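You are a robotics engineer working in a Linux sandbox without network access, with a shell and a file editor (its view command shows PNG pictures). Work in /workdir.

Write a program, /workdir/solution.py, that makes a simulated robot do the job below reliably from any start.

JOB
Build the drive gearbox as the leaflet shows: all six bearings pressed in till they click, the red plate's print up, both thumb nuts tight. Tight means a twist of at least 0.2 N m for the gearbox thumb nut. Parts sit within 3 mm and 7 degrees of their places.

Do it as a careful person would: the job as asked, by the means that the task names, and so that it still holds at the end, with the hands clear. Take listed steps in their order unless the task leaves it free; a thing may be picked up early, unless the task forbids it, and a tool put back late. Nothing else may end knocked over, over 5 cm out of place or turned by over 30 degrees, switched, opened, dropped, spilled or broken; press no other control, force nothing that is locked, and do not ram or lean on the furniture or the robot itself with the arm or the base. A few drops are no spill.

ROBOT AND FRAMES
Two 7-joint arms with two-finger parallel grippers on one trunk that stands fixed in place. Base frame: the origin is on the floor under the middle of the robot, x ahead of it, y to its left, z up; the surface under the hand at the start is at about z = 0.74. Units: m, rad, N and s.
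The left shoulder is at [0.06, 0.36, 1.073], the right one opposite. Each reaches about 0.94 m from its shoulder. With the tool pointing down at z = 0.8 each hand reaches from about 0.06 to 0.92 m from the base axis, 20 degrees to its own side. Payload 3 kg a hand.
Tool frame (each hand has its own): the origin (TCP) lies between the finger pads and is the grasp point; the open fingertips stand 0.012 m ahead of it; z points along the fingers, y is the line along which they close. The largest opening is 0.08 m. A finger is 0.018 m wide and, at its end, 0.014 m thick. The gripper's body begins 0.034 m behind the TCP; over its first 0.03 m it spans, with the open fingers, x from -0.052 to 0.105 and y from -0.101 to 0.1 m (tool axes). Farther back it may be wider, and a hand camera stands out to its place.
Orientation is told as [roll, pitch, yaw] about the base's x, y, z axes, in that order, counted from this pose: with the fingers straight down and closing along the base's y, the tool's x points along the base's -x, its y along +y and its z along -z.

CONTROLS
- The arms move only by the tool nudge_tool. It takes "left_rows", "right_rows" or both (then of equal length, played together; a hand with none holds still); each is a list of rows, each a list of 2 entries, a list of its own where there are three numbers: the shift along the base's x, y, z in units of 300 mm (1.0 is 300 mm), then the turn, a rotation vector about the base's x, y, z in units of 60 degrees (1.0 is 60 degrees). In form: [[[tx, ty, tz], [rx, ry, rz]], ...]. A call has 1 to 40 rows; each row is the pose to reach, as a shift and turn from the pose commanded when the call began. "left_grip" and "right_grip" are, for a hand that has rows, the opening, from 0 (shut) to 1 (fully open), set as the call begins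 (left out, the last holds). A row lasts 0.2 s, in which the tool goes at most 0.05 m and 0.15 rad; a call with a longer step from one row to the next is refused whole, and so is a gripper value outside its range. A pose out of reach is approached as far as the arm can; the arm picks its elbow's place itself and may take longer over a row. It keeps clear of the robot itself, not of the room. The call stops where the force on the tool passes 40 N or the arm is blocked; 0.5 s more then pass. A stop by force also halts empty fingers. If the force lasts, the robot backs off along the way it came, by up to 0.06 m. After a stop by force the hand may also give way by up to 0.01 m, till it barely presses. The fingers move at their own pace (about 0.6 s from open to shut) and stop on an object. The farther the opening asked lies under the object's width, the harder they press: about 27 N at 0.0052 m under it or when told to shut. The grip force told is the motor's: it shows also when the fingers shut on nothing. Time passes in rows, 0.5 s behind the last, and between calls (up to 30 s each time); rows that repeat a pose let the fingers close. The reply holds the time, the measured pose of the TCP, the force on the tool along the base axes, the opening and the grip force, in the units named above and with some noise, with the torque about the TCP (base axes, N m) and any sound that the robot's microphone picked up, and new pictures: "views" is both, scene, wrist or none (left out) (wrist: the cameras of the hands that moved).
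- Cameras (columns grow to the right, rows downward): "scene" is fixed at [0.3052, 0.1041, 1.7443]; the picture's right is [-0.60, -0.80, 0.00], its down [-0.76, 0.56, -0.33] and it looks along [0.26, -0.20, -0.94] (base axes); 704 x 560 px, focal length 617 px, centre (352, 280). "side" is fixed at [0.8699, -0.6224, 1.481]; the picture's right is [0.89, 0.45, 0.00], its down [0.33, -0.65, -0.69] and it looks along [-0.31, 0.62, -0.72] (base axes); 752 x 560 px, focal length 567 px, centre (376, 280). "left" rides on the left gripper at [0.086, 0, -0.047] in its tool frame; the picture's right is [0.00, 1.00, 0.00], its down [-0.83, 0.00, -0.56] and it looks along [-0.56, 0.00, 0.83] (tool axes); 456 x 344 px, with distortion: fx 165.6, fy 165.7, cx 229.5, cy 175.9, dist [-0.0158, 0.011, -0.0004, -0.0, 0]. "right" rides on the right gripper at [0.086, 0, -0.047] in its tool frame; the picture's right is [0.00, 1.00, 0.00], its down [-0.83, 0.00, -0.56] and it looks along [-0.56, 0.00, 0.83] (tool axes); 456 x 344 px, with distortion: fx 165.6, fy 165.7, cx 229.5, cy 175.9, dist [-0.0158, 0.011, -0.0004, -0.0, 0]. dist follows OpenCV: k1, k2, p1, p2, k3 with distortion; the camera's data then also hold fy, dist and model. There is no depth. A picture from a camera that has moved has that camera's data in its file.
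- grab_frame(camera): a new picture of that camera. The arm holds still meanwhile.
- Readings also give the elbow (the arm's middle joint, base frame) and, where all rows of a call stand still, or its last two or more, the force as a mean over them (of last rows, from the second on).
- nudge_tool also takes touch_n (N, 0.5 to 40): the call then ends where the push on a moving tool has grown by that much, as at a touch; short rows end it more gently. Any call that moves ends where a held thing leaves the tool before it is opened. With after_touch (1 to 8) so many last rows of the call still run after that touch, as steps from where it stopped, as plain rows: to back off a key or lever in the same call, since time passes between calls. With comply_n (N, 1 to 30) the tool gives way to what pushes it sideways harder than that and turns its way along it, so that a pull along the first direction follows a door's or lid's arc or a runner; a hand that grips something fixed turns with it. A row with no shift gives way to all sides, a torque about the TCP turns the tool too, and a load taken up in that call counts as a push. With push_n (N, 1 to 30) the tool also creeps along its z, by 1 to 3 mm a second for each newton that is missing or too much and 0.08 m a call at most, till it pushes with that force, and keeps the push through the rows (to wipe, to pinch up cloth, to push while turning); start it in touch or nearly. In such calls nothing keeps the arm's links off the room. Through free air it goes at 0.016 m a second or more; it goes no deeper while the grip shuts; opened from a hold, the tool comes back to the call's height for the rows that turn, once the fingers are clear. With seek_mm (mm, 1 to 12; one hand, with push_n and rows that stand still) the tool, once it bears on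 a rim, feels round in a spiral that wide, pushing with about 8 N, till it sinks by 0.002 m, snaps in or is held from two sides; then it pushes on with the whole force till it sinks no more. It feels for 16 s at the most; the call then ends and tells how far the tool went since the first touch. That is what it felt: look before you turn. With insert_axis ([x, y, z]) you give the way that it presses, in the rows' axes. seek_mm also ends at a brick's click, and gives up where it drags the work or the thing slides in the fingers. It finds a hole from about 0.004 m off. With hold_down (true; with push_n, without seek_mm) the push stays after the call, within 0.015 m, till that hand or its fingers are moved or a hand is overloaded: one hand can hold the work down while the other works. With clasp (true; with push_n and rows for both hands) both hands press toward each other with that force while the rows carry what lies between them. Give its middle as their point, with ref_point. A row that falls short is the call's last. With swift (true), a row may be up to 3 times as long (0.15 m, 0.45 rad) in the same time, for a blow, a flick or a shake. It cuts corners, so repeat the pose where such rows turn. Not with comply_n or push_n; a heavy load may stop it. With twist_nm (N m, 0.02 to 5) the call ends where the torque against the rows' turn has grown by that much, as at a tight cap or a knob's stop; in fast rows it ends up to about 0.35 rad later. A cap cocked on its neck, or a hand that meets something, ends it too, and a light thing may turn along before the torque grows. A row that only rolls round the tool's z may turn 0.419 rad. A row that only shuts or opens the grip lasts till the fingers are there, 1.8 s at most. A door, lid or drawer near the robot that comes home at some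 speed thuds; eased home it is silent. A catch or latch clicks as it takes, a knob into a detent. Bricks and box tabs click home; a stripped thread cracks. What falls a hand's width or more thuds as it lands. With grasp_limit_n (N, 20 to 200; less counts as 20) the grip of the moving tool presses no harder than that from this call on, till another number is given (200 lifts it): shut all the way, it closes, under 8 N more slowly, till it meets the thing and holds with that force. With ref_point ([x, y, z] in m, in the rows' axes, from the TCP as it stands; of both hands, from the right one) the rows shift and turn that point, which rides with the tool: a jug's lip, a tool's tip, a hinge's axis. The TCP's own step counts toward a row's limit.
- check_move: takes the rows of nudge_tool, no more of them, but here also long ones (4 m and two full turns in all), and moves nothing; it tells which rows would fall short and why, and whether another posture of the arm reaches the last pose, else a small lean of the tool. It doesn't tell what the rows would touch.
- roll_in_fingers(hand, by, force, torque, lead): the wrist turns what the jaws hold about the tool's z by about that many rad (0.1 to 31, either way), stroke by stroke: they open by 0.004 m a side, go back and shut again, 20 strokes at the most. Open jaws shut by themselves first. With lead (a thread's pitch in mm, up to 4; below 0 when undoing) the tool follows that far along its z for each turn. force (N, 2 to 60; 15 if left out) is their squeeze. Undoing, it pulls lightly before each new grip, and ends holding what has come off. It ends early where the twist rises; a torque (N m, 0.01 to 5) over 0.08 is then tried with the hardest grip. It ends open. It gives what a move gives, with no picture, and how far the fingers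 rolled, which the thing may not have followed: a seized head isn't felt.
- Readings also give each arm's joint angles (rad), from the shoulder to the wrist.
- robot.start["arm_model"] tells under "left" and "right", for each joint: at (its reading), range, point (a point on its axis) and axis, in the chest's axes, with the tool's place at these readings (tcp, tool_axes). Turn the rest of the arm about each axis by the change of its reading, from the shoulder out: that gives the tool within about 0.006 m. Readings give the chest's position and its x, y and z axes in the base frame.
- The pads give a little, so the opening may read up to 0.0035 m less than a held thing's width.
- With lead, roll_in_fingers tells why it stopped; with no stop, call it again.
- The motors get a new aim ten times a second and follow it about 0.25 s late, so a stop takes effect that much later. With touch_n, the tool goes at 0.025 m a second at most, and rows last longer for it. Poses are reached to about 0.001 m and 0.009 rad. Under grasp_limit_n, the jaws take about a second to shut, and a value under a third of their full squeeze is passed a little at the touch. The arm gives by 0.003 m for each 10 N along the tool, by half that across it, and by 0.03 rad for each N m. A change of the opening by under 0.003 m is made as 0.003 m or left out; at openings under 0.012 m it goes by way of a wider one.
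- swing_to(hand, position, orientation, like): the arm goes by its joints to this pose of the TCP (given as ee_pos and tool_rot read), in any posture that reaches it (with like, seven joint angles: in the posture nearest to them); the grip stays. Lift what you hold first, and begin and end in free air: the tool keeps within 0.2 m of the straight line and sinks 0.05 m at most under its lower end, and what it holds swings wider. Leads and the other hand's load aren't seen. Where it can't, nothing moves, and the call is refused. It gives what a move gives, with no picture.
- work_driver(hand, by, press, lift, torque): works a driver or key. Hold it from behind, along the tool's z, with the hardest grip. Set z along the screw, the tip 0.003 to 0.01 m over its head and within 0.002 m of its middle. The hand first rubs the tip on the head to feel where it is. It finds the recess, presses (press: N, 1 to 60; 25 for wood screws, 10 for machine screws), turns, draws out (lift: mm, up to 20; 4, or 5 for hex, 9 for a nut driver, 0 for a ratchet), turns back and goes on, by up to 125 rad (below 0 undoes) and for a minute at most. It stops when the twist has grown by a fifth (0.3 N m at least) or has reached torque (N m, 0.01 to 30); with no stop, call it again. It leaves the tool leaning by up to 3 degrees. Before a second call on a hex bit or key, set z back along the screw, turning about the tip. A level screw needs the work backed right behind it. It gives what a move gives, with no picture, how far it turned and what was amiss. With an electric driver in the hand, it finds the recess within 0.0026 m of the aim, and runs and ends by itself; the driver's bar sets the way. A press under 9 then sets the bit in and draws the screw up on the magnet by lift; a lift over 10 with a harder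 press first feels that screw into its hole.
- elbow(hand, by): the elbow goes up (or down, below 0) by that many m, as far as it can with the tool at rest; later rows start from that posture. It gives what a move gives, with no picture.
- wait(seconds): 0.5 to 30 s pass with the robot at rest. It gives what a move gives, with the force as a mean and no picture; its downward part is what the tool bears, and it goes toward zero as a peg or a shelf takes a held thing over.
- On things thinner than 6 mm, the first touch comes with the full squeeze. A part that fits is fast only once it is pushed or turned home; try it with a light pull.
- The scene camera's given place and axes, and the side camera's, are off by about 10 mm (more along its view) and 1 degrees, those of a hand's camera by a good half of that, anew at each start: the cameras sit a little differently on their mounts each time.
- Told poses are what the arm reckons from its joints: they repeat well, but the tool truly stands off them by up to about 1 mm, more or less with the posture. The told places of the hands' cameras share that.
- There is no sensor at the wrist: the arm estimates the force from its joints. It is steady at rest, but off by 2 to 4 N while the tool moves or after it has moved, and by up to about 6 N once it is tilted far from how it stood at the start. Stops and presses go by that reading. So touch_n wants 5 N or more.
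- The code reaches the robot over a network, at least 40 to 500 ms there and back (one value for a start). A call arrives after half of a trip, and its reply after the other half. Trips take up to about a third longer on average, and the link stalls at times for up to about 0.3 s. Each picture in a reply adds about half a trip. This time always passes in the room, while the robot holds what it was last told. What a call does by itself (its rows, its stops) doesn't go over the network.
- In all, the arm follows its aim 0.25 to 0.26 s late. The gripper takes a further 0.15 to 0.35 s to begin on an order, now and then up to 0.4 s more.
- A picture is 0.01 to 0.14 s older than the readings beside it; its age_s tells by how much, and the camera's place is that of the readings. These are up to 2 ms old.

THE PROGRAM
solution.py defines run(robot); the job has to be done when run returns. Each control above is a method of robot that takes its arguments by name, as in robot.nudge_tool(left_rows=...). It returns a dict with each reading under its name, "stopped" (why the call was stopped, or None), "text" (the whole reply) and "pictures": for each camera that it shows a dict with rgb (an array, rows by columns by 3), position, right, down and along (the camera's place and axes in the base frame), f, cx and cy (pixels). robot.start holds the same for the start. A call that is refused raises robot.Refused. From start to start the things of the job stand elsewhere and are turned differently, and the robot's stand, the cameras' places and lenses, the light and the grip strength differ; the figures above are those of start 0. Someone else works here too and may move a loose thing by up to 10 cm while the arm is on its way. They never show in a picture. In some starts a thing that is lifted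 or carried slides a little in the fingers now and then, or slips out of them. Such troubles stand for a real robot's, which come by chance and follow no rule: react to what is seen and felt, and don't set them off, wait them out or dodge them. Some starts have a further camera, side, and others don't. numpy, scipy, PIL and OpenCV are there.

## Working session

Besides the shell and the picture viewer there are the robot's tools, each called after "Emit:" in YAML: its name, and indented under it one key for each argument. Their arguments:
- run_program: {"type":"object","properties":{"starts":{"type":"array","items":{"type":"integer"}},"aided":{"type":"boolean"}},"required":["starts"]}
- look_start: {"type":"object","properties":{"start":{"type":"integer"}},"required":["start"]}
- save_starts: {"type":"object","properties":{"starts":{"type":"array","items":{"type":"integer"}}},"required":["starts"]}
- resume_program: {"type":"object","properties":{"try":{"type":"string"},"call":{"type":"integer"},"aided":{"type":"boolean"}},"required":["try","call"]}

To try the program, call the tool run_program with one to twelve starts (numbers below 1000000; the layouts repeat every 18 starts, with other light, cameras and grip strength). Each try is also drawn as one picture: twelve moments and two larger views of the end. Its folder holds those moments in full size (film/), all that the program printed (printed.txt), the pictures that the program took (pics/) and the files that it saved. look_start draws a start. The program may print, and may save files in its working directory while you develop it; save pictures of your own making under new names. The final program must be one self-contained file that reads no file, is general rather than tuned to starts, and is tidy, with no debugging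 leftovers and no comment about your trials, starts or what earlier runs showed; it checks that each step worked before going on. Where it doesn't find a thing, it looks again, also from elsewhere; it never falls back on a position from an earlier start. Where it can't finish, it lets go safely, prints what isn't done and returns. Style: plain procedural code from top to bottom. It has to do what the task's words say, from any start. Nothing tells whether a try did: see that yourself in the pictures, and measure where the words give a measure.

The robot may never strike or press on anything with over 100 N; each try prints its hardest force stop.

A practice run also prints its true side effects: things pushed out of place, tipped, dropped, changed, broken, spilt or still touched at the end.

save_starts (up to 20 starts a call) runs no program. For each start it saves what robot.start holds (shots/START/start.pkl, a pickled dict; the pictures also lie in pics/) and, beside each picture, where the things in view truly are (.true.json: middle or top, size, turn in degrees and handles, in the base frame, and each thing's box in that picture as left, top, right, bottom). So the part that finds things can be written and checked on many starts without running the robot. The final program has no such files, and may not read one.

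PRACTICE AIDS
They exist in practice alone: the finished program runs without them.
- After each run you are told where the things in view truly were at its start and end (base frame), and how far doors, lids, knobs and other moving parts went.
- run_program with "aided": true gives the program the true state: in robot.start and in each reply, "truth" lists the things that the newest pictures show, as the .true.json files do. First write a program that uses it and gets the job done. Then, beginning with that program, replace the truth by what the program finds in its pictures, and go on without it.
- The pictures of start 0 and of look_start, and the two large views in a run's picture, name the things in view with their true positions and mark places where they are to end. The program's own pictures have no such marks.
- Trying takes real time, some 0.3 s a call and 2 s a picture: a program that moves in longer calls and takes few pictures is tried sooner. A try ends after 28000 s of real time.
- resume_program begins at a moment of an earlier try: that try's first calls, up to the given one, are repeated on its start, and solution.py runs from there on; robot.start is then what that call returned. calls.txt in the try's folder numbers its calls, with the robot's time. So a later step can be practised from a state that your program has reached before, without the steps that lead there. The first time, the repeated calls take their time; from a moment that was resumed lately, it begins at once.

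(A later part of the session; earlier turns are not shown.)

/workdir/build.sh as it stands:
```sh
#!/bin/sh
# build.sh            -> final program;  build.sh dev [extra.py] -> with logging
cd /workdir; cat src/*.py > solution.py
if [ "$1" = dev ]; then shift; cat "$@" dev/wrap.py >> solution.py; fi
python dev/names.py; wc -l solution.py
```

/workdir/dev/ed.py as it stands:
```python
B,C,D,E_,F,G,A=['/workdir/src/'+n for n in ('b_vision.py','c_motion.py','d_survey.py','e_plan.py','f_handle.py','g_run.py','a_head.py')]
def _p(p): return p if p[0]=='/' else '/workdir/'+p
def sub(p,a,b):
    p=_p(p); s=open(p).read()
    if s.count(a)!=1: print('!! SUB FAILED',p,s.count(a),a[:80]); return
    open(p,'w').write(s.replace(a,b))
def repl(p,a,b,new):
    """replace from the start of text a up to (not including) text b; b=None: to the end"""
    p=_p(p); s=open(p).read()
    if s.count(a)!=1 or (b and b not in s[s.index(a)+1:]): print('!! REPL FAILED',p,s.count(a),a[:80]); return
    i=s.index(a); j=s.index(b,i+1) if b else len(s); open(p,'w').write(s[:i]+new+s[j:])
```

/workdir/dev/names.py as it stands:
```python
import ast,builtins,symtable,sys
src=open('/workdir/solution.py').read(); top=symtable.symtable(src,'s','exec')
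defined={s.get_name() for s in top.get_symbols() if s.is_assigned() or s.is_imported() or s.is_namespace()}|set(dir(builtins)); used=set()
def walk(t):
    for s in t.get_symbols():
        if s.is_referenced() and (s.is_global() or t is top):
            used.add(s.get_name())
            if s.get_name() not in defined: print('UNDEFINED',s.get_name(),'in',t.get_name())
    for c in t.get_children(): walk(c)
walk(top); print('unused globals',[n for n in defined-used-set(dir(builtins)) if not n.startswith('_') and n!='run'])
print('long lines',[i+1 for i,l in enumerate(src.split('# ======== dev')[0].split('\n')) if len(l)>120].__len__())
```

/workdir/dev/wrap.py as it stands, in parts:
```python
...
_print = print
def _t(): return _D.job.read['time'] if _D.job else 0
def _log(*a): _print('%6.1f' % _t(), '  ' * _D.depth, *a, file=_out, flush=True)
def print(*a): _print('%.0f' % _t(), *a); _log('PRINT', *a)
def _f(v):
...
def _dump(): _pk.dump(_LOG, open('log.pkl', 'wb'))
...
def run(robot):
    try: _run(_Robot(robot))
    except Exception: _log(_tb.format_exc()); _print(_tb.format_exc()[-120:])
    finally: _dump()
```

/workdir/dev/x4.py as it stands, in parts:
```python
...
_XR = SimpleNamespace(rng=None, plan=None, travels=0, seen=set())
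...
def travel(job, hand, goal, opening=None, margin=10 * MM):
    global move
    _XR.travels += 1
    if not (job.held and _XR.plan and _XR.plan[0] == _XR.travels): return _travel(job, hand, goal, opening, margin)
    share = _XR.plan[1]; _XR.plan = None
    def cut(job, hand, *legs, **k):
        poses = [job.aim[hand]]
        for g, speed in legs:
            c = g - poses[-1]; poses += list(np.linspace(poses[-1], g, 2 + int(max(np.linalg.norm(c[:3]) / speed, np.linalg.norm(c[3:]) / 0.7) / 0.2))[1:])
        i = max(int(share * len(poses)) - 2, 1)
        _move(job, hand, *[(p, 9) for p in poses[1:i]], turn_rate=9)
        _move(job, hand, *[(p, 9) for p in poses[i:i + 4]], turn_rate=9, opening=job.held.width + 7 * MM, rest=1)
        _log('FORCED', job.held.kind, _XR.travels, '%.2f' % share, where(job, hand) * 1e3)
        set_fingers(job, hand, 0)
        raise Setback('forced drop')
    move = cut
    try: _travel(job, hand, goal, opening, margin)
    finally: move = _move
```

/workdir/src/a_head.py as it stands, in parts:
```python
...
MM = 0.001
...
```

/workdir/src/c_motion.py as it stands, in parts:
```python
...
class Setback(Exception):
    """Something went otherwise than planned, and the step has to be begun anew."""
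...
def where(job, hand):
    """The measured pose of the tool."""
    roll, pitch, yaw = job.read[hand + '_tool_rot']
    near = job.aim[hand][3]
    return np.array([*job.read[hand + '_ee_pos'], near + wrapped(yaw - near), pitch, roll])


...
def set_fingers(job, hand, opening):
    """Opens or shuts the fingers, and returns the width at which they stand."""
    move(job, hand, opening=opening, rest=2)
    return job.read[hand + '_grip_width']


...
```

```bash
cd /workdir && tail -9 /tmp/top.txt; python - <<'E'
exec(open('/workdir/dev/ed.py').read())
repl('dev/x4.py',"    def cut(","    move = cut",'''    def cut(job, hand, *legs, **k):
        global move
        move = _move
        poses, slow = [job.aim[hand]], 6 if _XR.travels == 2 else 1
        for g, speed in legs:
            c = g - poses[-1]; poses += list(np.linspace(poses[-1], g, 2 + int(slow * max(np.linalg.norm(c[:3]) / speed, np.linalg.norm(c[3:]) / 0.7) / 0.2))[1:])
        i = max(int(share * len(poses)) - 2, 1)
        move(job, hand, *[(p, 9) for p in poses[1:i]], turn_rate=9)
        move(job, hand, *[(p, 9) for p in poses[i:i + 4]], turn_rate=9, opening=job.held.width + 7 * MM, rest=1)
        _log('FORCED', job.held.kind, _XR.travels, '%.2f' % share, where(job, hand) * 1e3)
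        set_fingers(job, hand, 0)
        raise Setback('forced drop')
''')
sub('dev/wrap.py',"    finally: _dump()","    finally: _log('CPU %.0f' % _tm.process_time()); _dump()")
sub('dev/wrap.py',"_print(_tb.format_exc()[-120:])","_print(_tb.format_exc()[-60:])")
sub('dev/wrap.py',"def print(*a): _print('%.0f' % _t(), *a); _log('PRINT', *a)","def print(*a): _log('PRINT', *a)")
E
cat > /tmp/cfg.py <<'E'

_CAP = 700; _XGLIDE = 0.35
def _XP(n): return [0.3, 0.3, 0.3, 1, 1, 1][n] if n < 6 else 0.8
E
./build.sh dev /tmp/cfg.py dev/x4.py
```

```text
  440 root      20   0   27376  21788   5648 S   1.1   0.5   5:35.28 python3.13
top - 18:26:08 up  9:58,  0 users,  load average: 0.06, 0.13, 0.23
  440 root      20   0   27376  21788   5648 S   1.1   0.5   5:35.92 python3.13
top - 18:27:08 up  9:59,  0 users,  load average: 0.06, 0.12, 0.21
  440 root      20   0   27376  21788   5648 S   1.2   0.5   5:36.63 python3.13
top - 18:28:08 up 10:00,  0 users,  load average: 0.02, 0.10, 0.20
  440 root      20   0   27376  21788   5648 S   1.2   0.5   5:37.34 python3.13
top - 18:29:08 up 10:01,  0 users,  load average: 0.01, 0.08, 0.18
  440 root      20   0   27376  21788   5648 R   1.1   0.5   5:38.02 python3.13
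unused globals []
long lines 10
1863 solution.py
```

Emit:
run_program:
  starts: [200,203,207,210]
  aided: true

```text
start 200: the program ran to its end; ended at 700 s after 464 calls; force stops 0; side effects: none; picture: runs/024_start200/film.png
truly, at the start (base frame, m): gearbox base middle [0.652, 0.049, 0.771], turned -84.0 degrees; front plate middle [0.815, 0.023, 0.757], turned -89.0 degrees; short gear shaft middle [0.655, 0.274, 0.764], turned -49.0 degrees; short gear shaft middle [0.736, 0.021, 0.764], turned 105.0 degrees; long gear shaft middle [0.631, 0.233, 0.78], turned -75.0 degrees; small black gear middle [0.789, -0.213, 0.746], turned -123.0 degrees; large black gear middle [0.458, 0.014, 0.746], turned 143.0 degrees; small bronze gear middle [0.544, -0.238, 0.746], turned -158.0 degrees; large bronze gear middle [0.706, -0.25, 0.746], turned 99.0 degrees; white spacer middle [0.521, 0.113, 0.747], turned -109.0 degrees; white spacer middle [0.823, -0.259, 0.747], turned 166.0 degrees; blue standoff middle [0.543, -0.081, 0.755], turned 85.0 degrees; blue standoff middle [0.584, 0.333, 0.755], turned 34.0 degrees; gearbox bearing middle [0.656, 0.365, 0.745], turned -118.0 degrees; gearbox bearing middle [0.72, 0.274, 0.745], turned -84.0 degrees; gearbox bearing middle [0.737, -0.146, 0.745], turned 168.0 degrees
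truly, at the end (base frame, m): gearbox base middle [0.652, 0.049, 0.771], turned -84.0 degrees; front plate middle [0.815, 0.023, 0.757], turned -89.0 degrees; short gear shaft middle [0.385, 0.063, 0.746], turned 115.0 degrees; short gear shaft middle [0.648, 0.091, 0.77], turned -23.0 degrees; long gear shaft middle [0.631, 0.233, 0.78], turned -75.0 degrees; small black gear middle [0.789, -0.213, 0.746], turned -123.0 degrees; large black gear middle [0.458, 0.014, 0.746], turned 143.0 degrees; small bronze gear middle [0.544, -0.238, 0.746], turned -158.0 degrees; large bronze gear middle [0.706, -0.25, 0.746], turned 99.0 degrees; white spacer middle [0.521, 0.113, 0.747], turned -109.0 degrees; white spacer middle [0.823, -0.259, 0.747], turned 166.0 degrees; blue standoff middle [0.543, -0.081, 0.755], turned 85.0 degrees; blue standoff middle [0.584, 0.333, 0.755], turned 34.0 degrees; gearbox bearing middle [0.652, 0.051, 0.752], turned -170.0 degrees; gearbox bearing middle [0.72, 0.274, 0.745], turned -84.0 degrees; gearbox bearing middle [0.737, -0.146, 0.745], turned 168.0 degrees
      ^^^^^^^^^^^^^^^^^^^^^^^^^^^^^^
RuntimeError: time cap

start 203: the program ran to its end; ended at 701 s after 423 calls; force stops 0; side effects: gb gear is still touched; picture: runs/024_start203/film.png
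truly, at the start (base frame, m): gearbox base middle [0.59, 0.065, 0.771], turned -90.0 degrees; front plate middle [0.747, 0.047, 0.757], turned -102.0 degrees; short gear shaft middle [0.635, 0.352, 0.764], turned -127.0 degrees; short gear shaft middle [0.434, 0.277, 0.764], turned -112.0 degrees; long gear shaft middle [0.744, 0.304, 0.78], turned -86.0 degrees; small black gear middle [0.796, -0.134, 0.746], turned 1.0 degrees; large black gear middle [0.382, -0.098, 0.746], turned -75.0 degrees; small bronze gear middle [0.762, -0.2, 0.746], turned 82.0 degrees; large bronze gear middle [0.635, -0.111, 0.746], turned 114.0 degrees; white spacer middle [0.525, -0.045, 0.747], turned 81.0 degrees; white spacer middle [0.49, -0.235, 0.747], turned -82.0 degrees; blue standoff middle [0.53, 0.121, 0.755], turned -131.0 degrees; blue standoff middle [0.526, 0.196, 0.755], turned -129.0 degrees; gearbox bearing middle [0.85, 0.346, 0.745], turned 6.0 degrees; gearbox bearing middle [0.468, -0.108, 0.745], turned -22.0 degrees; gearbox bearing middle [0.599, 0.239, 0.745], turned 32.0 degrees
truly, at the end (base frame, m): gearbox base middle [0.59, 0.065, 0.771], turned -90.0 degrees; front plate middle [0.747, 0.047, 0.757], turned -102.0 degrees; short gear shaft middle [0.59, 0.068, 0.77], turned -73.0 degrees; short gear shaft middle [0.59, 0.108, 0.77], turned -1.0 degrees; long gear shaft middle [0.59, 0.027, 0.779], turned -120.0 degrees; small black gear middle [0.7, -0.09, 0.774], turned 34.0 degrees; large black gear middle [0.382, -0.098, 0.746], turned -75.0 degrees; small bronze gear middle [0.762, -0.2, 0.746], turned 82.0 degrees; large bronze gear middle [0.635, -0.111, 0.746], turned 114.0 degrees; white spacer middle [0.525, -0.045, 0.747], turned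 81.0 degrees; white spacer middle [0.49, -0.235, 0.747], turned -82.0 degrees; blue standoff middle [0.53, 0.121, 0.755], turned -131.0 degrees; blue standoff middle [0.526, 0.196, 0.755], turned -129.0 degrees; gearbox bearing middle [0.85, 0.346, 0.745], turned 6.0 degrees; gearbox bearing middle [0.59, 0.108, 0.752], turned -110.0 degrees; gearbox bearing middle [0.59, 0.027, 0.752], turned 47.0 degrees
      ^^^^^^^^^^^^^^^^^^^^^^^^^^^^^^
RuntimeError: time cap

start 207: the program ran to its end; ended at 700 s after 456 calls; force stops 1, the hardest at 40 N; side effects: cb blue lead a was pushed out of place; picture: runs/024_start207/film.png
truly, at the start (base frame, m): gearbox base middle [0.483, -0.242, 0.771], turned -3.0 degrees; front plate middle [0.764, -0.013, 0.757], turned -81.0 degrees; short gear shaft middle [0.57, 0.059, 0.764], turned -121.0 degrees; short gear shaft middle [0.628, 0.092, 0.764], turned -13.0 degrees; long gear shaft middle [0.65, 0.232, 0.78], turned -86.0 degrees; small black gear middle [0.54, 0.015, 0.746], turned -3.0 degrees; large black gear middle [0.389, -0.092, 0.746], turned -85.0 degrees; small bronze gear middle [0.446, 0.065, 0.746], turned -143.0 degrees; large bronze gear middle [0.709, -0.237, 0.746], turned 168.0 degrees; white spacer middle [0.528, -0.07, 0.747], turned -42.0 degrees; white spacer middle [0.614, -0.249, 0.747], turned 8.0 degrees; blue standoff middle [0.745, 0.145, 0.755], turned -92.0 degrees; blue standoff middle [0.597, -0.176, 0.755], turned -98.0 degrees; gearbox bearing middle [0.561, 0.156, 0.745], turned -103.0 degrees; gearbox bearing middle [0.614, 0.011, 0.745], turned -82.0 degrees; gearbox bearing middle [0.593, -0.071, 0.745], turned -164.0 degrees
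truly, at the end (base frame, m): gearbox base middle [0.483, -0.242, 0.771], turned -3.0 degrees; front plate middle [0.764, -0.013, 0.757], turned -81.0 degrees; short gear shaft middle [0.57, 0.059, 0.764], turned -121.0 degrees; short gear shaft middle [0.445, -0.186, 0.752], turned 179.0 degrees; long gear shaft middle [0.65, 0.232, 0.78], turned -86.0 degrees; small black gear middle [0.54, 0.015, 0.746], turned -3.0 degrees; large black gear middle [0.389, -0.092, 0.746], turned -85.0 degrees; small bronze gear middle [0.446, 0.065, 0.746], turned -143.0 degrees; large bronze gear middle [0.709, -0.237, 0.746], turned 168.0 degrees; white spacer middle [0.528, -0.07, 0.747], turned -42.0 degrees; white spacer middle [0.643, -0.252, 0.747], turned -62.0 degrees; blue standoff middle [0.745, 0.145, 0.755], turned -92.0 degrees; blue standoff middle [0.597, -0.176, 0.755], turned -98.0 degrees; gearbox bearing middle [0.522, -0.244, 0.752], turned -89.0 degrees; gearbox bearing middle [0.614, 0.011, 0.745], turned -82.0 degrees; gearbox bearing middle [0.481, -0.242, 0.752], turned -145.0 degrees
      ^^^^^^^^^^^^^^^^^^^^^^^^^^^^^^
RuntimeError: time cap

start 210: the program ran to its end; ended at 702 s after 475 calls; force stops 0; side effects: none; picture: runs/024_start210/film.png
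truly, at the start (base frame, m): gearbox base middle [0.55, 0.052, 0.771], turned 88.0 degrees; front plate middle [0.816, -0.055, 0.757], turned -87.0 degrees; short gear shaft middle [0.758, 0.096, 0.764], turned 112.0 degrees; short gear shaft middle [0.517, 0.205, 0.764], turned 135.0 degrees; long gear shaft middle [0.753, 0.187, 0.78], turned -91.0 degrees; small black gear middle [0.722, -0.135, 0.746], turned -54.0 degrees; large black gear middle [0.875, -0.328, 0.746], turned -169.0 degrees; small bronze gear middle [0.667, -0.051, 0.746], turned -87.0 degrees; large bronze gear middle [0.655, -0.231, 0.746], turned 167.0 degrees; white spacer middle [0.416, -0.126, 0.747], turned 75.0 degrees; white spacer middle [0.741, -0.013, 0.747], turned 103.0 degrees; blue standoff middle [0.741, 0.05, 0.755], turned 63.0 degrees; blue standoff middle [0.718, -0.074, 0.755], turned -161.0 degrees; gearbox bearing middle [0.717, 0.26, 0.745], turned -115.0 degrees; gearbox bearing middle [0.594, 0.186, 0.745], turned -97.0 degrees; gearbox bearing middle [0.497, 0.276, 0.745], turned 149.0 degrees
truly, at the end (base frame, m): gearbox base middle [0.55, 0.052, 0.771], turned 89.0 degrees; front plate middle [0.816, -0.055, 0.757], turned -87.0 degrees; short gear shaft middle [0.549, 0.009, 0.77], turned 163.0 degrees; short gear shaft middle [0.549, 0.049, 0.77], turned 104.0 degrees; long gear shaft middle [0.712, 0.137, 0.746], turned 147.0 degrees; small black gear middle [0.722, -0.135, 0.746], turned -54.0 degrees; large black gear middle [0.875, -0.328, 0.746], turned -169.0 degrees; small bronze gear middle [0.667, -0.051, 0.746], turned -87.0 degrees; large bronze gear middle [0.655, -0.231, 0.746], turned 167.0 degrees; white spacer middle [0.416, -0.126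, 0.747], turned 75.0 degrees; white spacer middle [0.741, -0.013, 0.747], turned 103.0 degrees; blue standoff middle [0.741, 0.05, 0.755], turned 63.0 degrees; blue standoff middle [0.718, -0.074, 0.755], turned -161.0 degrees; gearbox bearing middle [0.551, 0.09, 0.752], turned -121.0 degrees; gearbox bearing middle [0.594, 0.186, 0.745], turned -97.0 degrees; gearbox bearing middle [0.548, 0.009, 0.752], turned 98.0 degrees
      ^^^^^^^^^^^^^^^^^^^^^^^^^^^^^^
RuntimeError: time cap
```

```bash
cd /workdir; wc -l src/*; ls runs | tail -8; for s in 200 203 207 210; do echo "=== $s"; grep -h -E "PRINT|DONE|FORCED|LIE|choose_rescue|CPU" runs/024_start$s/out.txt | cut -c1-170; done
```

```text
  193 src/a_head.py
  214 src/b_vision.py
  162 src/b_wander.py
  248 src/c_motion.py
  255 src/d_survey.py
  206 src/e_plan.py
  312 src/f_handle.py
   98 src/f_strays.py
   66 src/g_run.py
 1754 total
023_start200
023_start203
023_start207
023_start210
024_start200
024_start203
024_start207
024_start210
=== 200
 100.2    FORCED bearing 1 0.35 [ 570.   113.1  772.7 -309.     2.     5. ]
 101.7  PRINT Step 1: forced drop.
 116.9      LIE bearing [546.9  32.7 744.3] tilt 0 head -135 score 0.93 []
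 132.7      LIE bearing [546.7  32.5 744.7] tilt 2 head 150 score 0.96 []
 175.7    DONE 1 bearing@IN []
 212.4    DONE 2 bearing@MID [('gearbox bearing', [0.652, 0.051, 0.752], [0.748, 0.757], -170.0, 0)]
 224.0    FORCED bearing 1 0.68 [  583.4   -37.8   784.9 -1402.      3.      3. ]
 225.3  PRINT Step 3: forced drop.
 241.5      LIE bearing [597.8 -78.  744.5] tilt 1 head 78 score 0.94 []
 257.0      LIE bearing [597.8 -78.  744.6] tilt 2 head 140 score 0.95 []
 295.1    DONE 3 bearing@OUT []
 309.4    FORCED short shaft 1 0.86 [  580.9    80.2   803.  -3487.2    -2.      5. ]
 310.7  PRINT Step 4: forced drop.
 325.6      LIE short shaft [570.3  91.5 745.9] tilt 91 head -100 score 0.79 [([0.57, 0.093, 0.746], 90, -10.0)]
 343.8      LIE short shaft [570.4  91.4 746.5] tilt 90 head -100 score 0.86 [([0.57, 0.093, 0.746], 90, -10.0)]
 343.8        = choose_rescue short shaft [570.4  91.4 746.5] -> right[ 569.5   86.5  757.  1389.4 -523.6    0. ] final 1.04 c2.0
 394.2      LIE short shaft [404.   69.7 764.2] tilt 1 head 68 score 0.79 [([0.402, 0.07, 0.764], 0, 8.0)]
 410.4      LIE short shaft [404.5  69.8 763.3] tilt 178 head -46 score 0.82 [([0.402, 0.07, 0.764], 0, 8.0)]
 444.4    DONE 4 short shaft@IN [('short gear shaft', [0.648, 0.091, 0.77], [0.746, 0.794], -23.0, 0)]
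 468.5      FORCED short shaft 2 0.73 [661.7  51.3 805.9 894.   -2.    0. ]
 469.9  PRINT Step 5: forced drop.
 493.5      LIE short shaft [552.3  32.7 745.2] tilt 91 head 19 score 0.69 [([0.552, 0.033, 0.746], 90, 109.0)]
 509.2      LIE short shaft [551.3  32.2 746.2] tilt 90 head -161 score 0.75 [([0.552, 0.033, 0.746], 90, 109.0)]
 509.2        = choose_rescue short shaft [551.3  32.2 746.2] -> left[546.6  30.6 753.9 329.2   0.    0. ] final -0.00 c4.2
 545.4      LIE short shaft [263.5 115.9 761.7] tilt 48 head 6 score 0.90 []
 562.9      LIE short shaft [228.5 126.9 746.5] tilt 96 head 94 score 0.67 []
 562.9        = choose_rescue short shaft [228.5 126.9 746.5] -> right[ 228.8  121.9  757.5 1646.8 -523.6    0. ] final 0.94 c1.9
 571.6  PRINT Step 5: the arm fell short.
 573.7  PRINT Step 5: the arm fell short.
 594.7  PRINT Step 5: no short shaft where it was seen.
 610.0      LIE short shaft [262.8 -27.2 757.9] tilt 52 head 13 score 0.86 []
 626.9      LIE short shaft [260.2 -30.9 762.6] tilt 35 head 170 score 0.70 []
 626.9        = choose_rescue short shaft [260.2 -30.9 762.6] -> left[ 263.   -31.4  761.5 -180.6    0.     0. ] final 0.61 c0.4
 644.0  PRINT Step 5: the short shaft is not between the fingers.
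 658.1      LIE short shaft [227.6  88.6 762.1] tilt 39 head -32 score 0.87 []
 675.0      LIE short shaft [183.2  81.6 753.2] tilt 68 head 80 score 0.71 []
 675.0        = choose_rescue short shaft [183.2  81.6 753.2] -> left[  182.4    77.    758.3 -1741.9     0.      0. ] final -0.38 c4.5
 688.3  PRINT Step 5: the short shaft is not between the fingers.
 700.4  CPU 100
=== 203
 120.3      FORCED bearing 2 0.17 [ 646.3  106.1  781.1 -791.     5.     2. ]
 121.8  PRINT Step 1: forced drop.
 139.8      LIE bearing [651.2 106.6 745. ] tilt 1 head -66 score 1.14 []
 158.8      LIE bearing [651.3 106.3 744.7] tilt 1 head 96 score 1.08 []
 203.1    DONE 1 bearing@IN [('gearbox bearing', [0.59, 0.108, 0.752], [0.748, 0.757], -110.0, 0)]
 240.8    DONE 2 bearing@MID []
 279.9    DONE 3 bearing@OUT [('gearbox bearing', [0.59, 0.027, 0.752], [0.748, 0.757], 47.0, 0)]
 293.1    FORCED short shaft 1 0.27 [  489.9   264.9   794.4 -1416.      6.      2. ]
 294.9  PRINT Step 4: forced drop.
 312.7      LIE short shaft [465.6 288.2 744. ] tilt 88 head 10 score 0.59 [([0.466, 0.286, 0.746], 90, -79.0)]
 331.1      LIE short shaft [465.8 286.9 746.3] tilt 89 head 11 score 0.80 [([0.466, 0.286, 0.746], 90, -79.0)]
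 331.1        = choose_rescue short shaft [465.8 286.9 746.3] -> left[ 460.9  285.9  756.7  197.6 -523.6    0. ] final 1.07 c1.0
 341.2  PRINT Step 4: the arm fell short.
 358.0      LIE short shaft [466.1 287.9 744.5] tilt 87 head 10 score 0.65 [([0.466, 0.286, 0.746], 90, -79.0)]
 377.3      LIE short shaft [466.1 287.  746.3] tilt 89 head 12 score 0.75 [([0.466, 0.286, 0.746], 90, -79.0)]
 377.3        = choose_rescue short shaft [466.1 287.  746.3] -> left[  471.    288.    756.8 -2938.9  -523.6     0. ] final 1.04 c1.2
 427.6      LIE short shaft [374.5 290.2 765. ] tilt 0 head -42 score 0.88 [([0.375, 0.289, 0.764], 0, -29.0)]
 446.4      LIE short shaft [374.5 290.2 763.9] tilt 180 head -113 score 0.87 [([0.375, 0.289, 0.764], 0, -29.0)]
 478.3    DONE 4 short shaft@IN [('short gear shaft', [0.59, 0.108, 0.77], [0.746, 0.794], -1.0, 0)]
 499.3      FORCED short shaft 2 0.58 [ 609.5   67.8  805.3 1048.     7.     2. ]
 500.9  PRINT Step 5: forced drop.
 526.9      LIE short shaft [681.7 186.8 764.8] tilt 0 head -43 score 0.90 [([0.682, 0.186, 0.764], 0, -97.0)]
 544.4      LIE short shaft [682.1 186.7 763.8] tilt 179 head -38 score 0.88 [([0.682, 0.186, 0.764], 0, -97.0)]
 576.5    DONE 5 short shaft@MID [('short gear shaft', [0.59, 0.068, 0.77], [0.746, 0.794], -73.0, 0)]
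 599.2      FORCED long shaft 2 0.91 [  589.8    27.4   808.3 -1309.      5.     -3. ]
 600.5  PRINT Step 6: forced drop.
 628.9      LIE long shaft [439.3  -1.5 773.5] tilt 1 head 47 score 0.64 [([0.44, -0.002, 0.773], 0, 149.0)]
 648.4      LIE long shaft [439.4  -1.2 773.1] tilt 1 head 54 score 0.70 [([0.44, -0.002, 0.773], 0, 149.0)]
 681.3    DONE 6 long shaft@OUT [('long gear shaft', [0.59, 0.027, 0.779], [0.746, 0.812], -120.0, 0)]
 700.8  CPU 83
=== 207
 131.2    DONE 1 bearing@IN []
 142.1  PRINT Step 2: stopped in row 5 (left hand): the held thing left the tool; the commanded pose is now the measured one.
 156.9      LIE bearing [572.3 -99.2 744.6] tilt 2 head 80 score 0.95 [([0.574, -0.099, 0.745], 0, -172.0)]
 173.4      LIE bearing [572.4 -99.1 744.4] tilt 1 head 110 score 0.91 [([0.574, -0.099, 0.745], 0, -172.0)]
 213.8    DONE 2 bearing@MID [('gearbox bearing', [0.481, -0.242, 0.752], [0.748, 0.757], -145.0, 0)]
 227.2    FORCED bearing 1 0.27 [  503.5    51.8   773.3 -1292.      2.      0. ]
 228.6  PRINT Step 3: forced drop.
 245.5      LIE bearing [542.7 125.4 744.9] tilt 2 head 155 score 0.99 [([0.544, 0.126, 0.745], 0, -97.0)]
 262.0      LIE bearing [542.8 125.5 744.7] tilt 3 head 120 score 0.96 [([0.544, 0.126, 0.745], 0, -97.0)]
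 300.8  PRINT Step 3: stopped in row 2 (left hand): the force on the tool passed its limit at 40 N (the readings are from after the stop); the commanded pose is now the m
 322.9      LIE bearing [ 644.4 -335.7  751.3] tilt 43 head -1 score 0.89 []
 340.8      LIE bearing [ 522.  -245.4  753.6] tilt 1 head 1 score 0.91 [([0.522, -0.244, 0.752], 0, -89.0)]
 355.9        DONE 3 bearing@OUT [('gearbox bearing', [0.522, -0.244, 0.752], [0.748, 0.757], -89.0, 0)]
 377.0      FORCED short shaft 2 0.46 [ 442.4 -211.4  805.1 3079.     2.     0. ]
 378.3  PRINT Step 4: forced drop.
 393.2      LIE short shaft [ 535.3 -334.   750.1] tilt 97 head 88 score 0.68 []
 411.2      LIE short shaft [ 534.8 -334.4  752.7] tilt 82 head -93 score 0.59 []
 411.2        = choose_rescue short shaft [ 534.8 -334.4  752.7] -> right[ 535.3 -324.9  759.  1520.6  261.8    0. ] final 0.12 c5.6
 452.7      LIE short shaft [604.2 -84.2 750.4] tilt 82 head 112 score 0.68 []
 469.6      LIE short shaft [604.8 -84.7 752.6] tilt 84 head -69 score 0.57 []
 469.6        = choose_rescue short shaft [604.8 -84.7 752.6] -> right[ 606.6  -89.4  756.7 1934.9 -523.6    0. ] final 0.95 c0.8
 512.4      LIE short shaft [619.1 -83.5 754.3] tilt 76 head -110 score 0.62 []
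 529.6      LIE short shaft [620.  -81.9 753.5] tilt 98 head 71 score 0.61 []
 529.6        = choose_rescue short shaft [620.  -81.9 753.5] -> right[ 621.7  -77.2  755.9 1241.4    0.     0. ] final -0.13 c4.1
 571.2      LIE short shaft [642.1 -95.6 753.9] tilt 77 head -58 score 0.67 []
 588.3      LIE short shaft [641.8 -95.3 753.9] tilt 77 head -58 score 0.63 []
 588.3        = choose_rescue short shaft [641.8 -95.3 753.9] -> right[ 639.2  -91.1  756.7 2130.2 -523.6    0. ] final 0.83 c0.8
 606.1  PRINT Step 4: stopped in row 7 (right hand): the held thing left the tool; the commanded pose is now the measured one.
 623.4      LIE short shaft [ 595.6 -108.3  753.5] tilt 98 head 73 score 0.67 []
 640.5      LIE short shaft [ 596.4 -107.7  756. ] tilt 67 head -107 score 0.60 []
 640.5        = choose_rescue short shaft [ 596.4 -107.7  756. ] -> right[ 595.  -112.1  764.9 1278.1 -261.8    0. ] final 0.91 c0.7
 681.9      LIE short shaft [601.1 -95.2 759.6] tilt 58 head -102 score 0.61 []
 700.1  CPU 97
=== 210
 133.1    DONE 1 bearing@IN [('gearbox bearing', [0.548, 0.009, 0.752], [0.748, 0.757], 98.0, 0)]
 170.4    DONE 2 bearing@MID []
 205.7    DONE 3 bearing@OUT [('gearbox bearing', [0.551, 0.09, 0.752], [0.748, 0.757], -121.0, 0)]
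 218.2    FORCED short shaft 1 0.65 [  479.7    31.1   797.7 -1604.     -2.     -3. ]
 219.7  PRINT Step 4: forced drop.
 237.2      LIE short shaft [479.7 127.  764.2] tilt 180 head 94 score 0.78 [([0.479, 0.126, 0.764], 0, 148.0)]
 254.9      LIE short shaft [479.2 127.5 763.9] tilt 179 head 127 score 0.77 [([0.479, 0.126, 0.764], 0, 148.0)]
 285.7    DONE 4 short shaft@IN [('short gear shaft', [0.549, 0.009, 0.77], [0.746, 0.794], 163.0, 0)]
 304.9      FORCED short shaft 2 0.55 [  574.     50.2   805.9 -1070.     -2.     -4. ]
 306.4  PRINT Step 5: forced drop.
 332.0      LIE short shaft [681.   78.9 764.6] tilt 0 head 90 score 0.85 [([0.68, 0.078, 0.764], 0, 117.0)]
 350.2      LIE short shaft [680.7  78.7 763.6] tilt 179 head -20 score 0.81 [([0.68, 0.078, 0.764], 0, 117.0)]
 380.1    DONE 5 short shaft@MID [('short gear shaft', [0.549, 0.049, 0.77], [0.746, 0.794], 104.0, 0)]
 393.4    FORCED long shaft 1 0.45 [726.9 128.3 806.2 892.    2.   -3. ]
 394.9  PRINT Step 6: forced drop.
 409.6      LIE long shaft [883.7 106.6 747.8] tilt 85 head 97 score 0.84 []
 427.4      LIE long shaft [884.8 137.7 746.9] tilt 90 head 93 score 0.82 []
 427.4  PRINT Step 6: no hand can get at the fallen long shaft.
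 445.1      LIE long shaft [884.9 114.  746. ] tilt 88 head 94 score 0.83 []
 462.8      LIE long shaft [884.7 137.7 746.8] tilt 89 head 93 score 0.82 []
 462.8  PRINT Step 6: no hand can get at the fallen long shaft.
 480.6      LIE long shaft [927.1  39.6 758.9] tilt 57 head 120 score 0.88 []
 497.9      LIE long shaft [931.2   6.8 748.4] tilt 82 head -137 score 0.74 []
 497.9  PRINT Step 6: no hand can get at the fallen long shaft.
 514.8      LIE long shaft [954.9  91.  758.6] tilt 61 head -170 score 0.93 []
 532.6      LIE long shaft [967.4  87.3 752.8] tilt 77 head 135 score 0.76 []
 532.6  PRINT Step 6: no hand can get at the fallen long shaft.
 550.9      LIE long shaft [1001.6  165.1  745.5] tilt 87 head 177 score 0.90 []
 568.8      LIE long shaft [1011.5  167.4  749.4] tilt 97 head -178 score 0.74 []
 568.8  PRINT Step 6: no hand can get at the fallen long shaft.
 586.4      LIE long shaft [998.3  57.2 751.3] tilt 75 head 133 score 0.94 []
 604.0      LIE long shaft [1000.6   66.1  747.7] tilt 99 head -35 score 0.72 []
 604.0  PRINT Step 6: no hand can get at the fallen long shaft.
 622.1      LIE long shaft [883.5 -49.3 746.2] tilt 88 head 92 score 0.89 []
 640.7      LIE long shaft [912.7 -34.7 755.7] tilt 66 head 105 score 0.81 []
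 640.7  PRINT Step 6: no hand can get at the fallen long shaft.
 658.3      LIE long shaft [919.1  -7.2 756.4] tilt 62 head -163 score 0.93 []
 675.1      LIE long shaft [910.4 -24.2 747.7] tilt 88 head -133 score 0.76 []
 675.1  PRINT Step 6: no hand can get at the fallen long shaft.
 692.3      LIE long shaft [904.3 -15.7 763.5] tilt 53 head 163 score 0.89 []
 701.9  CPU 115
```

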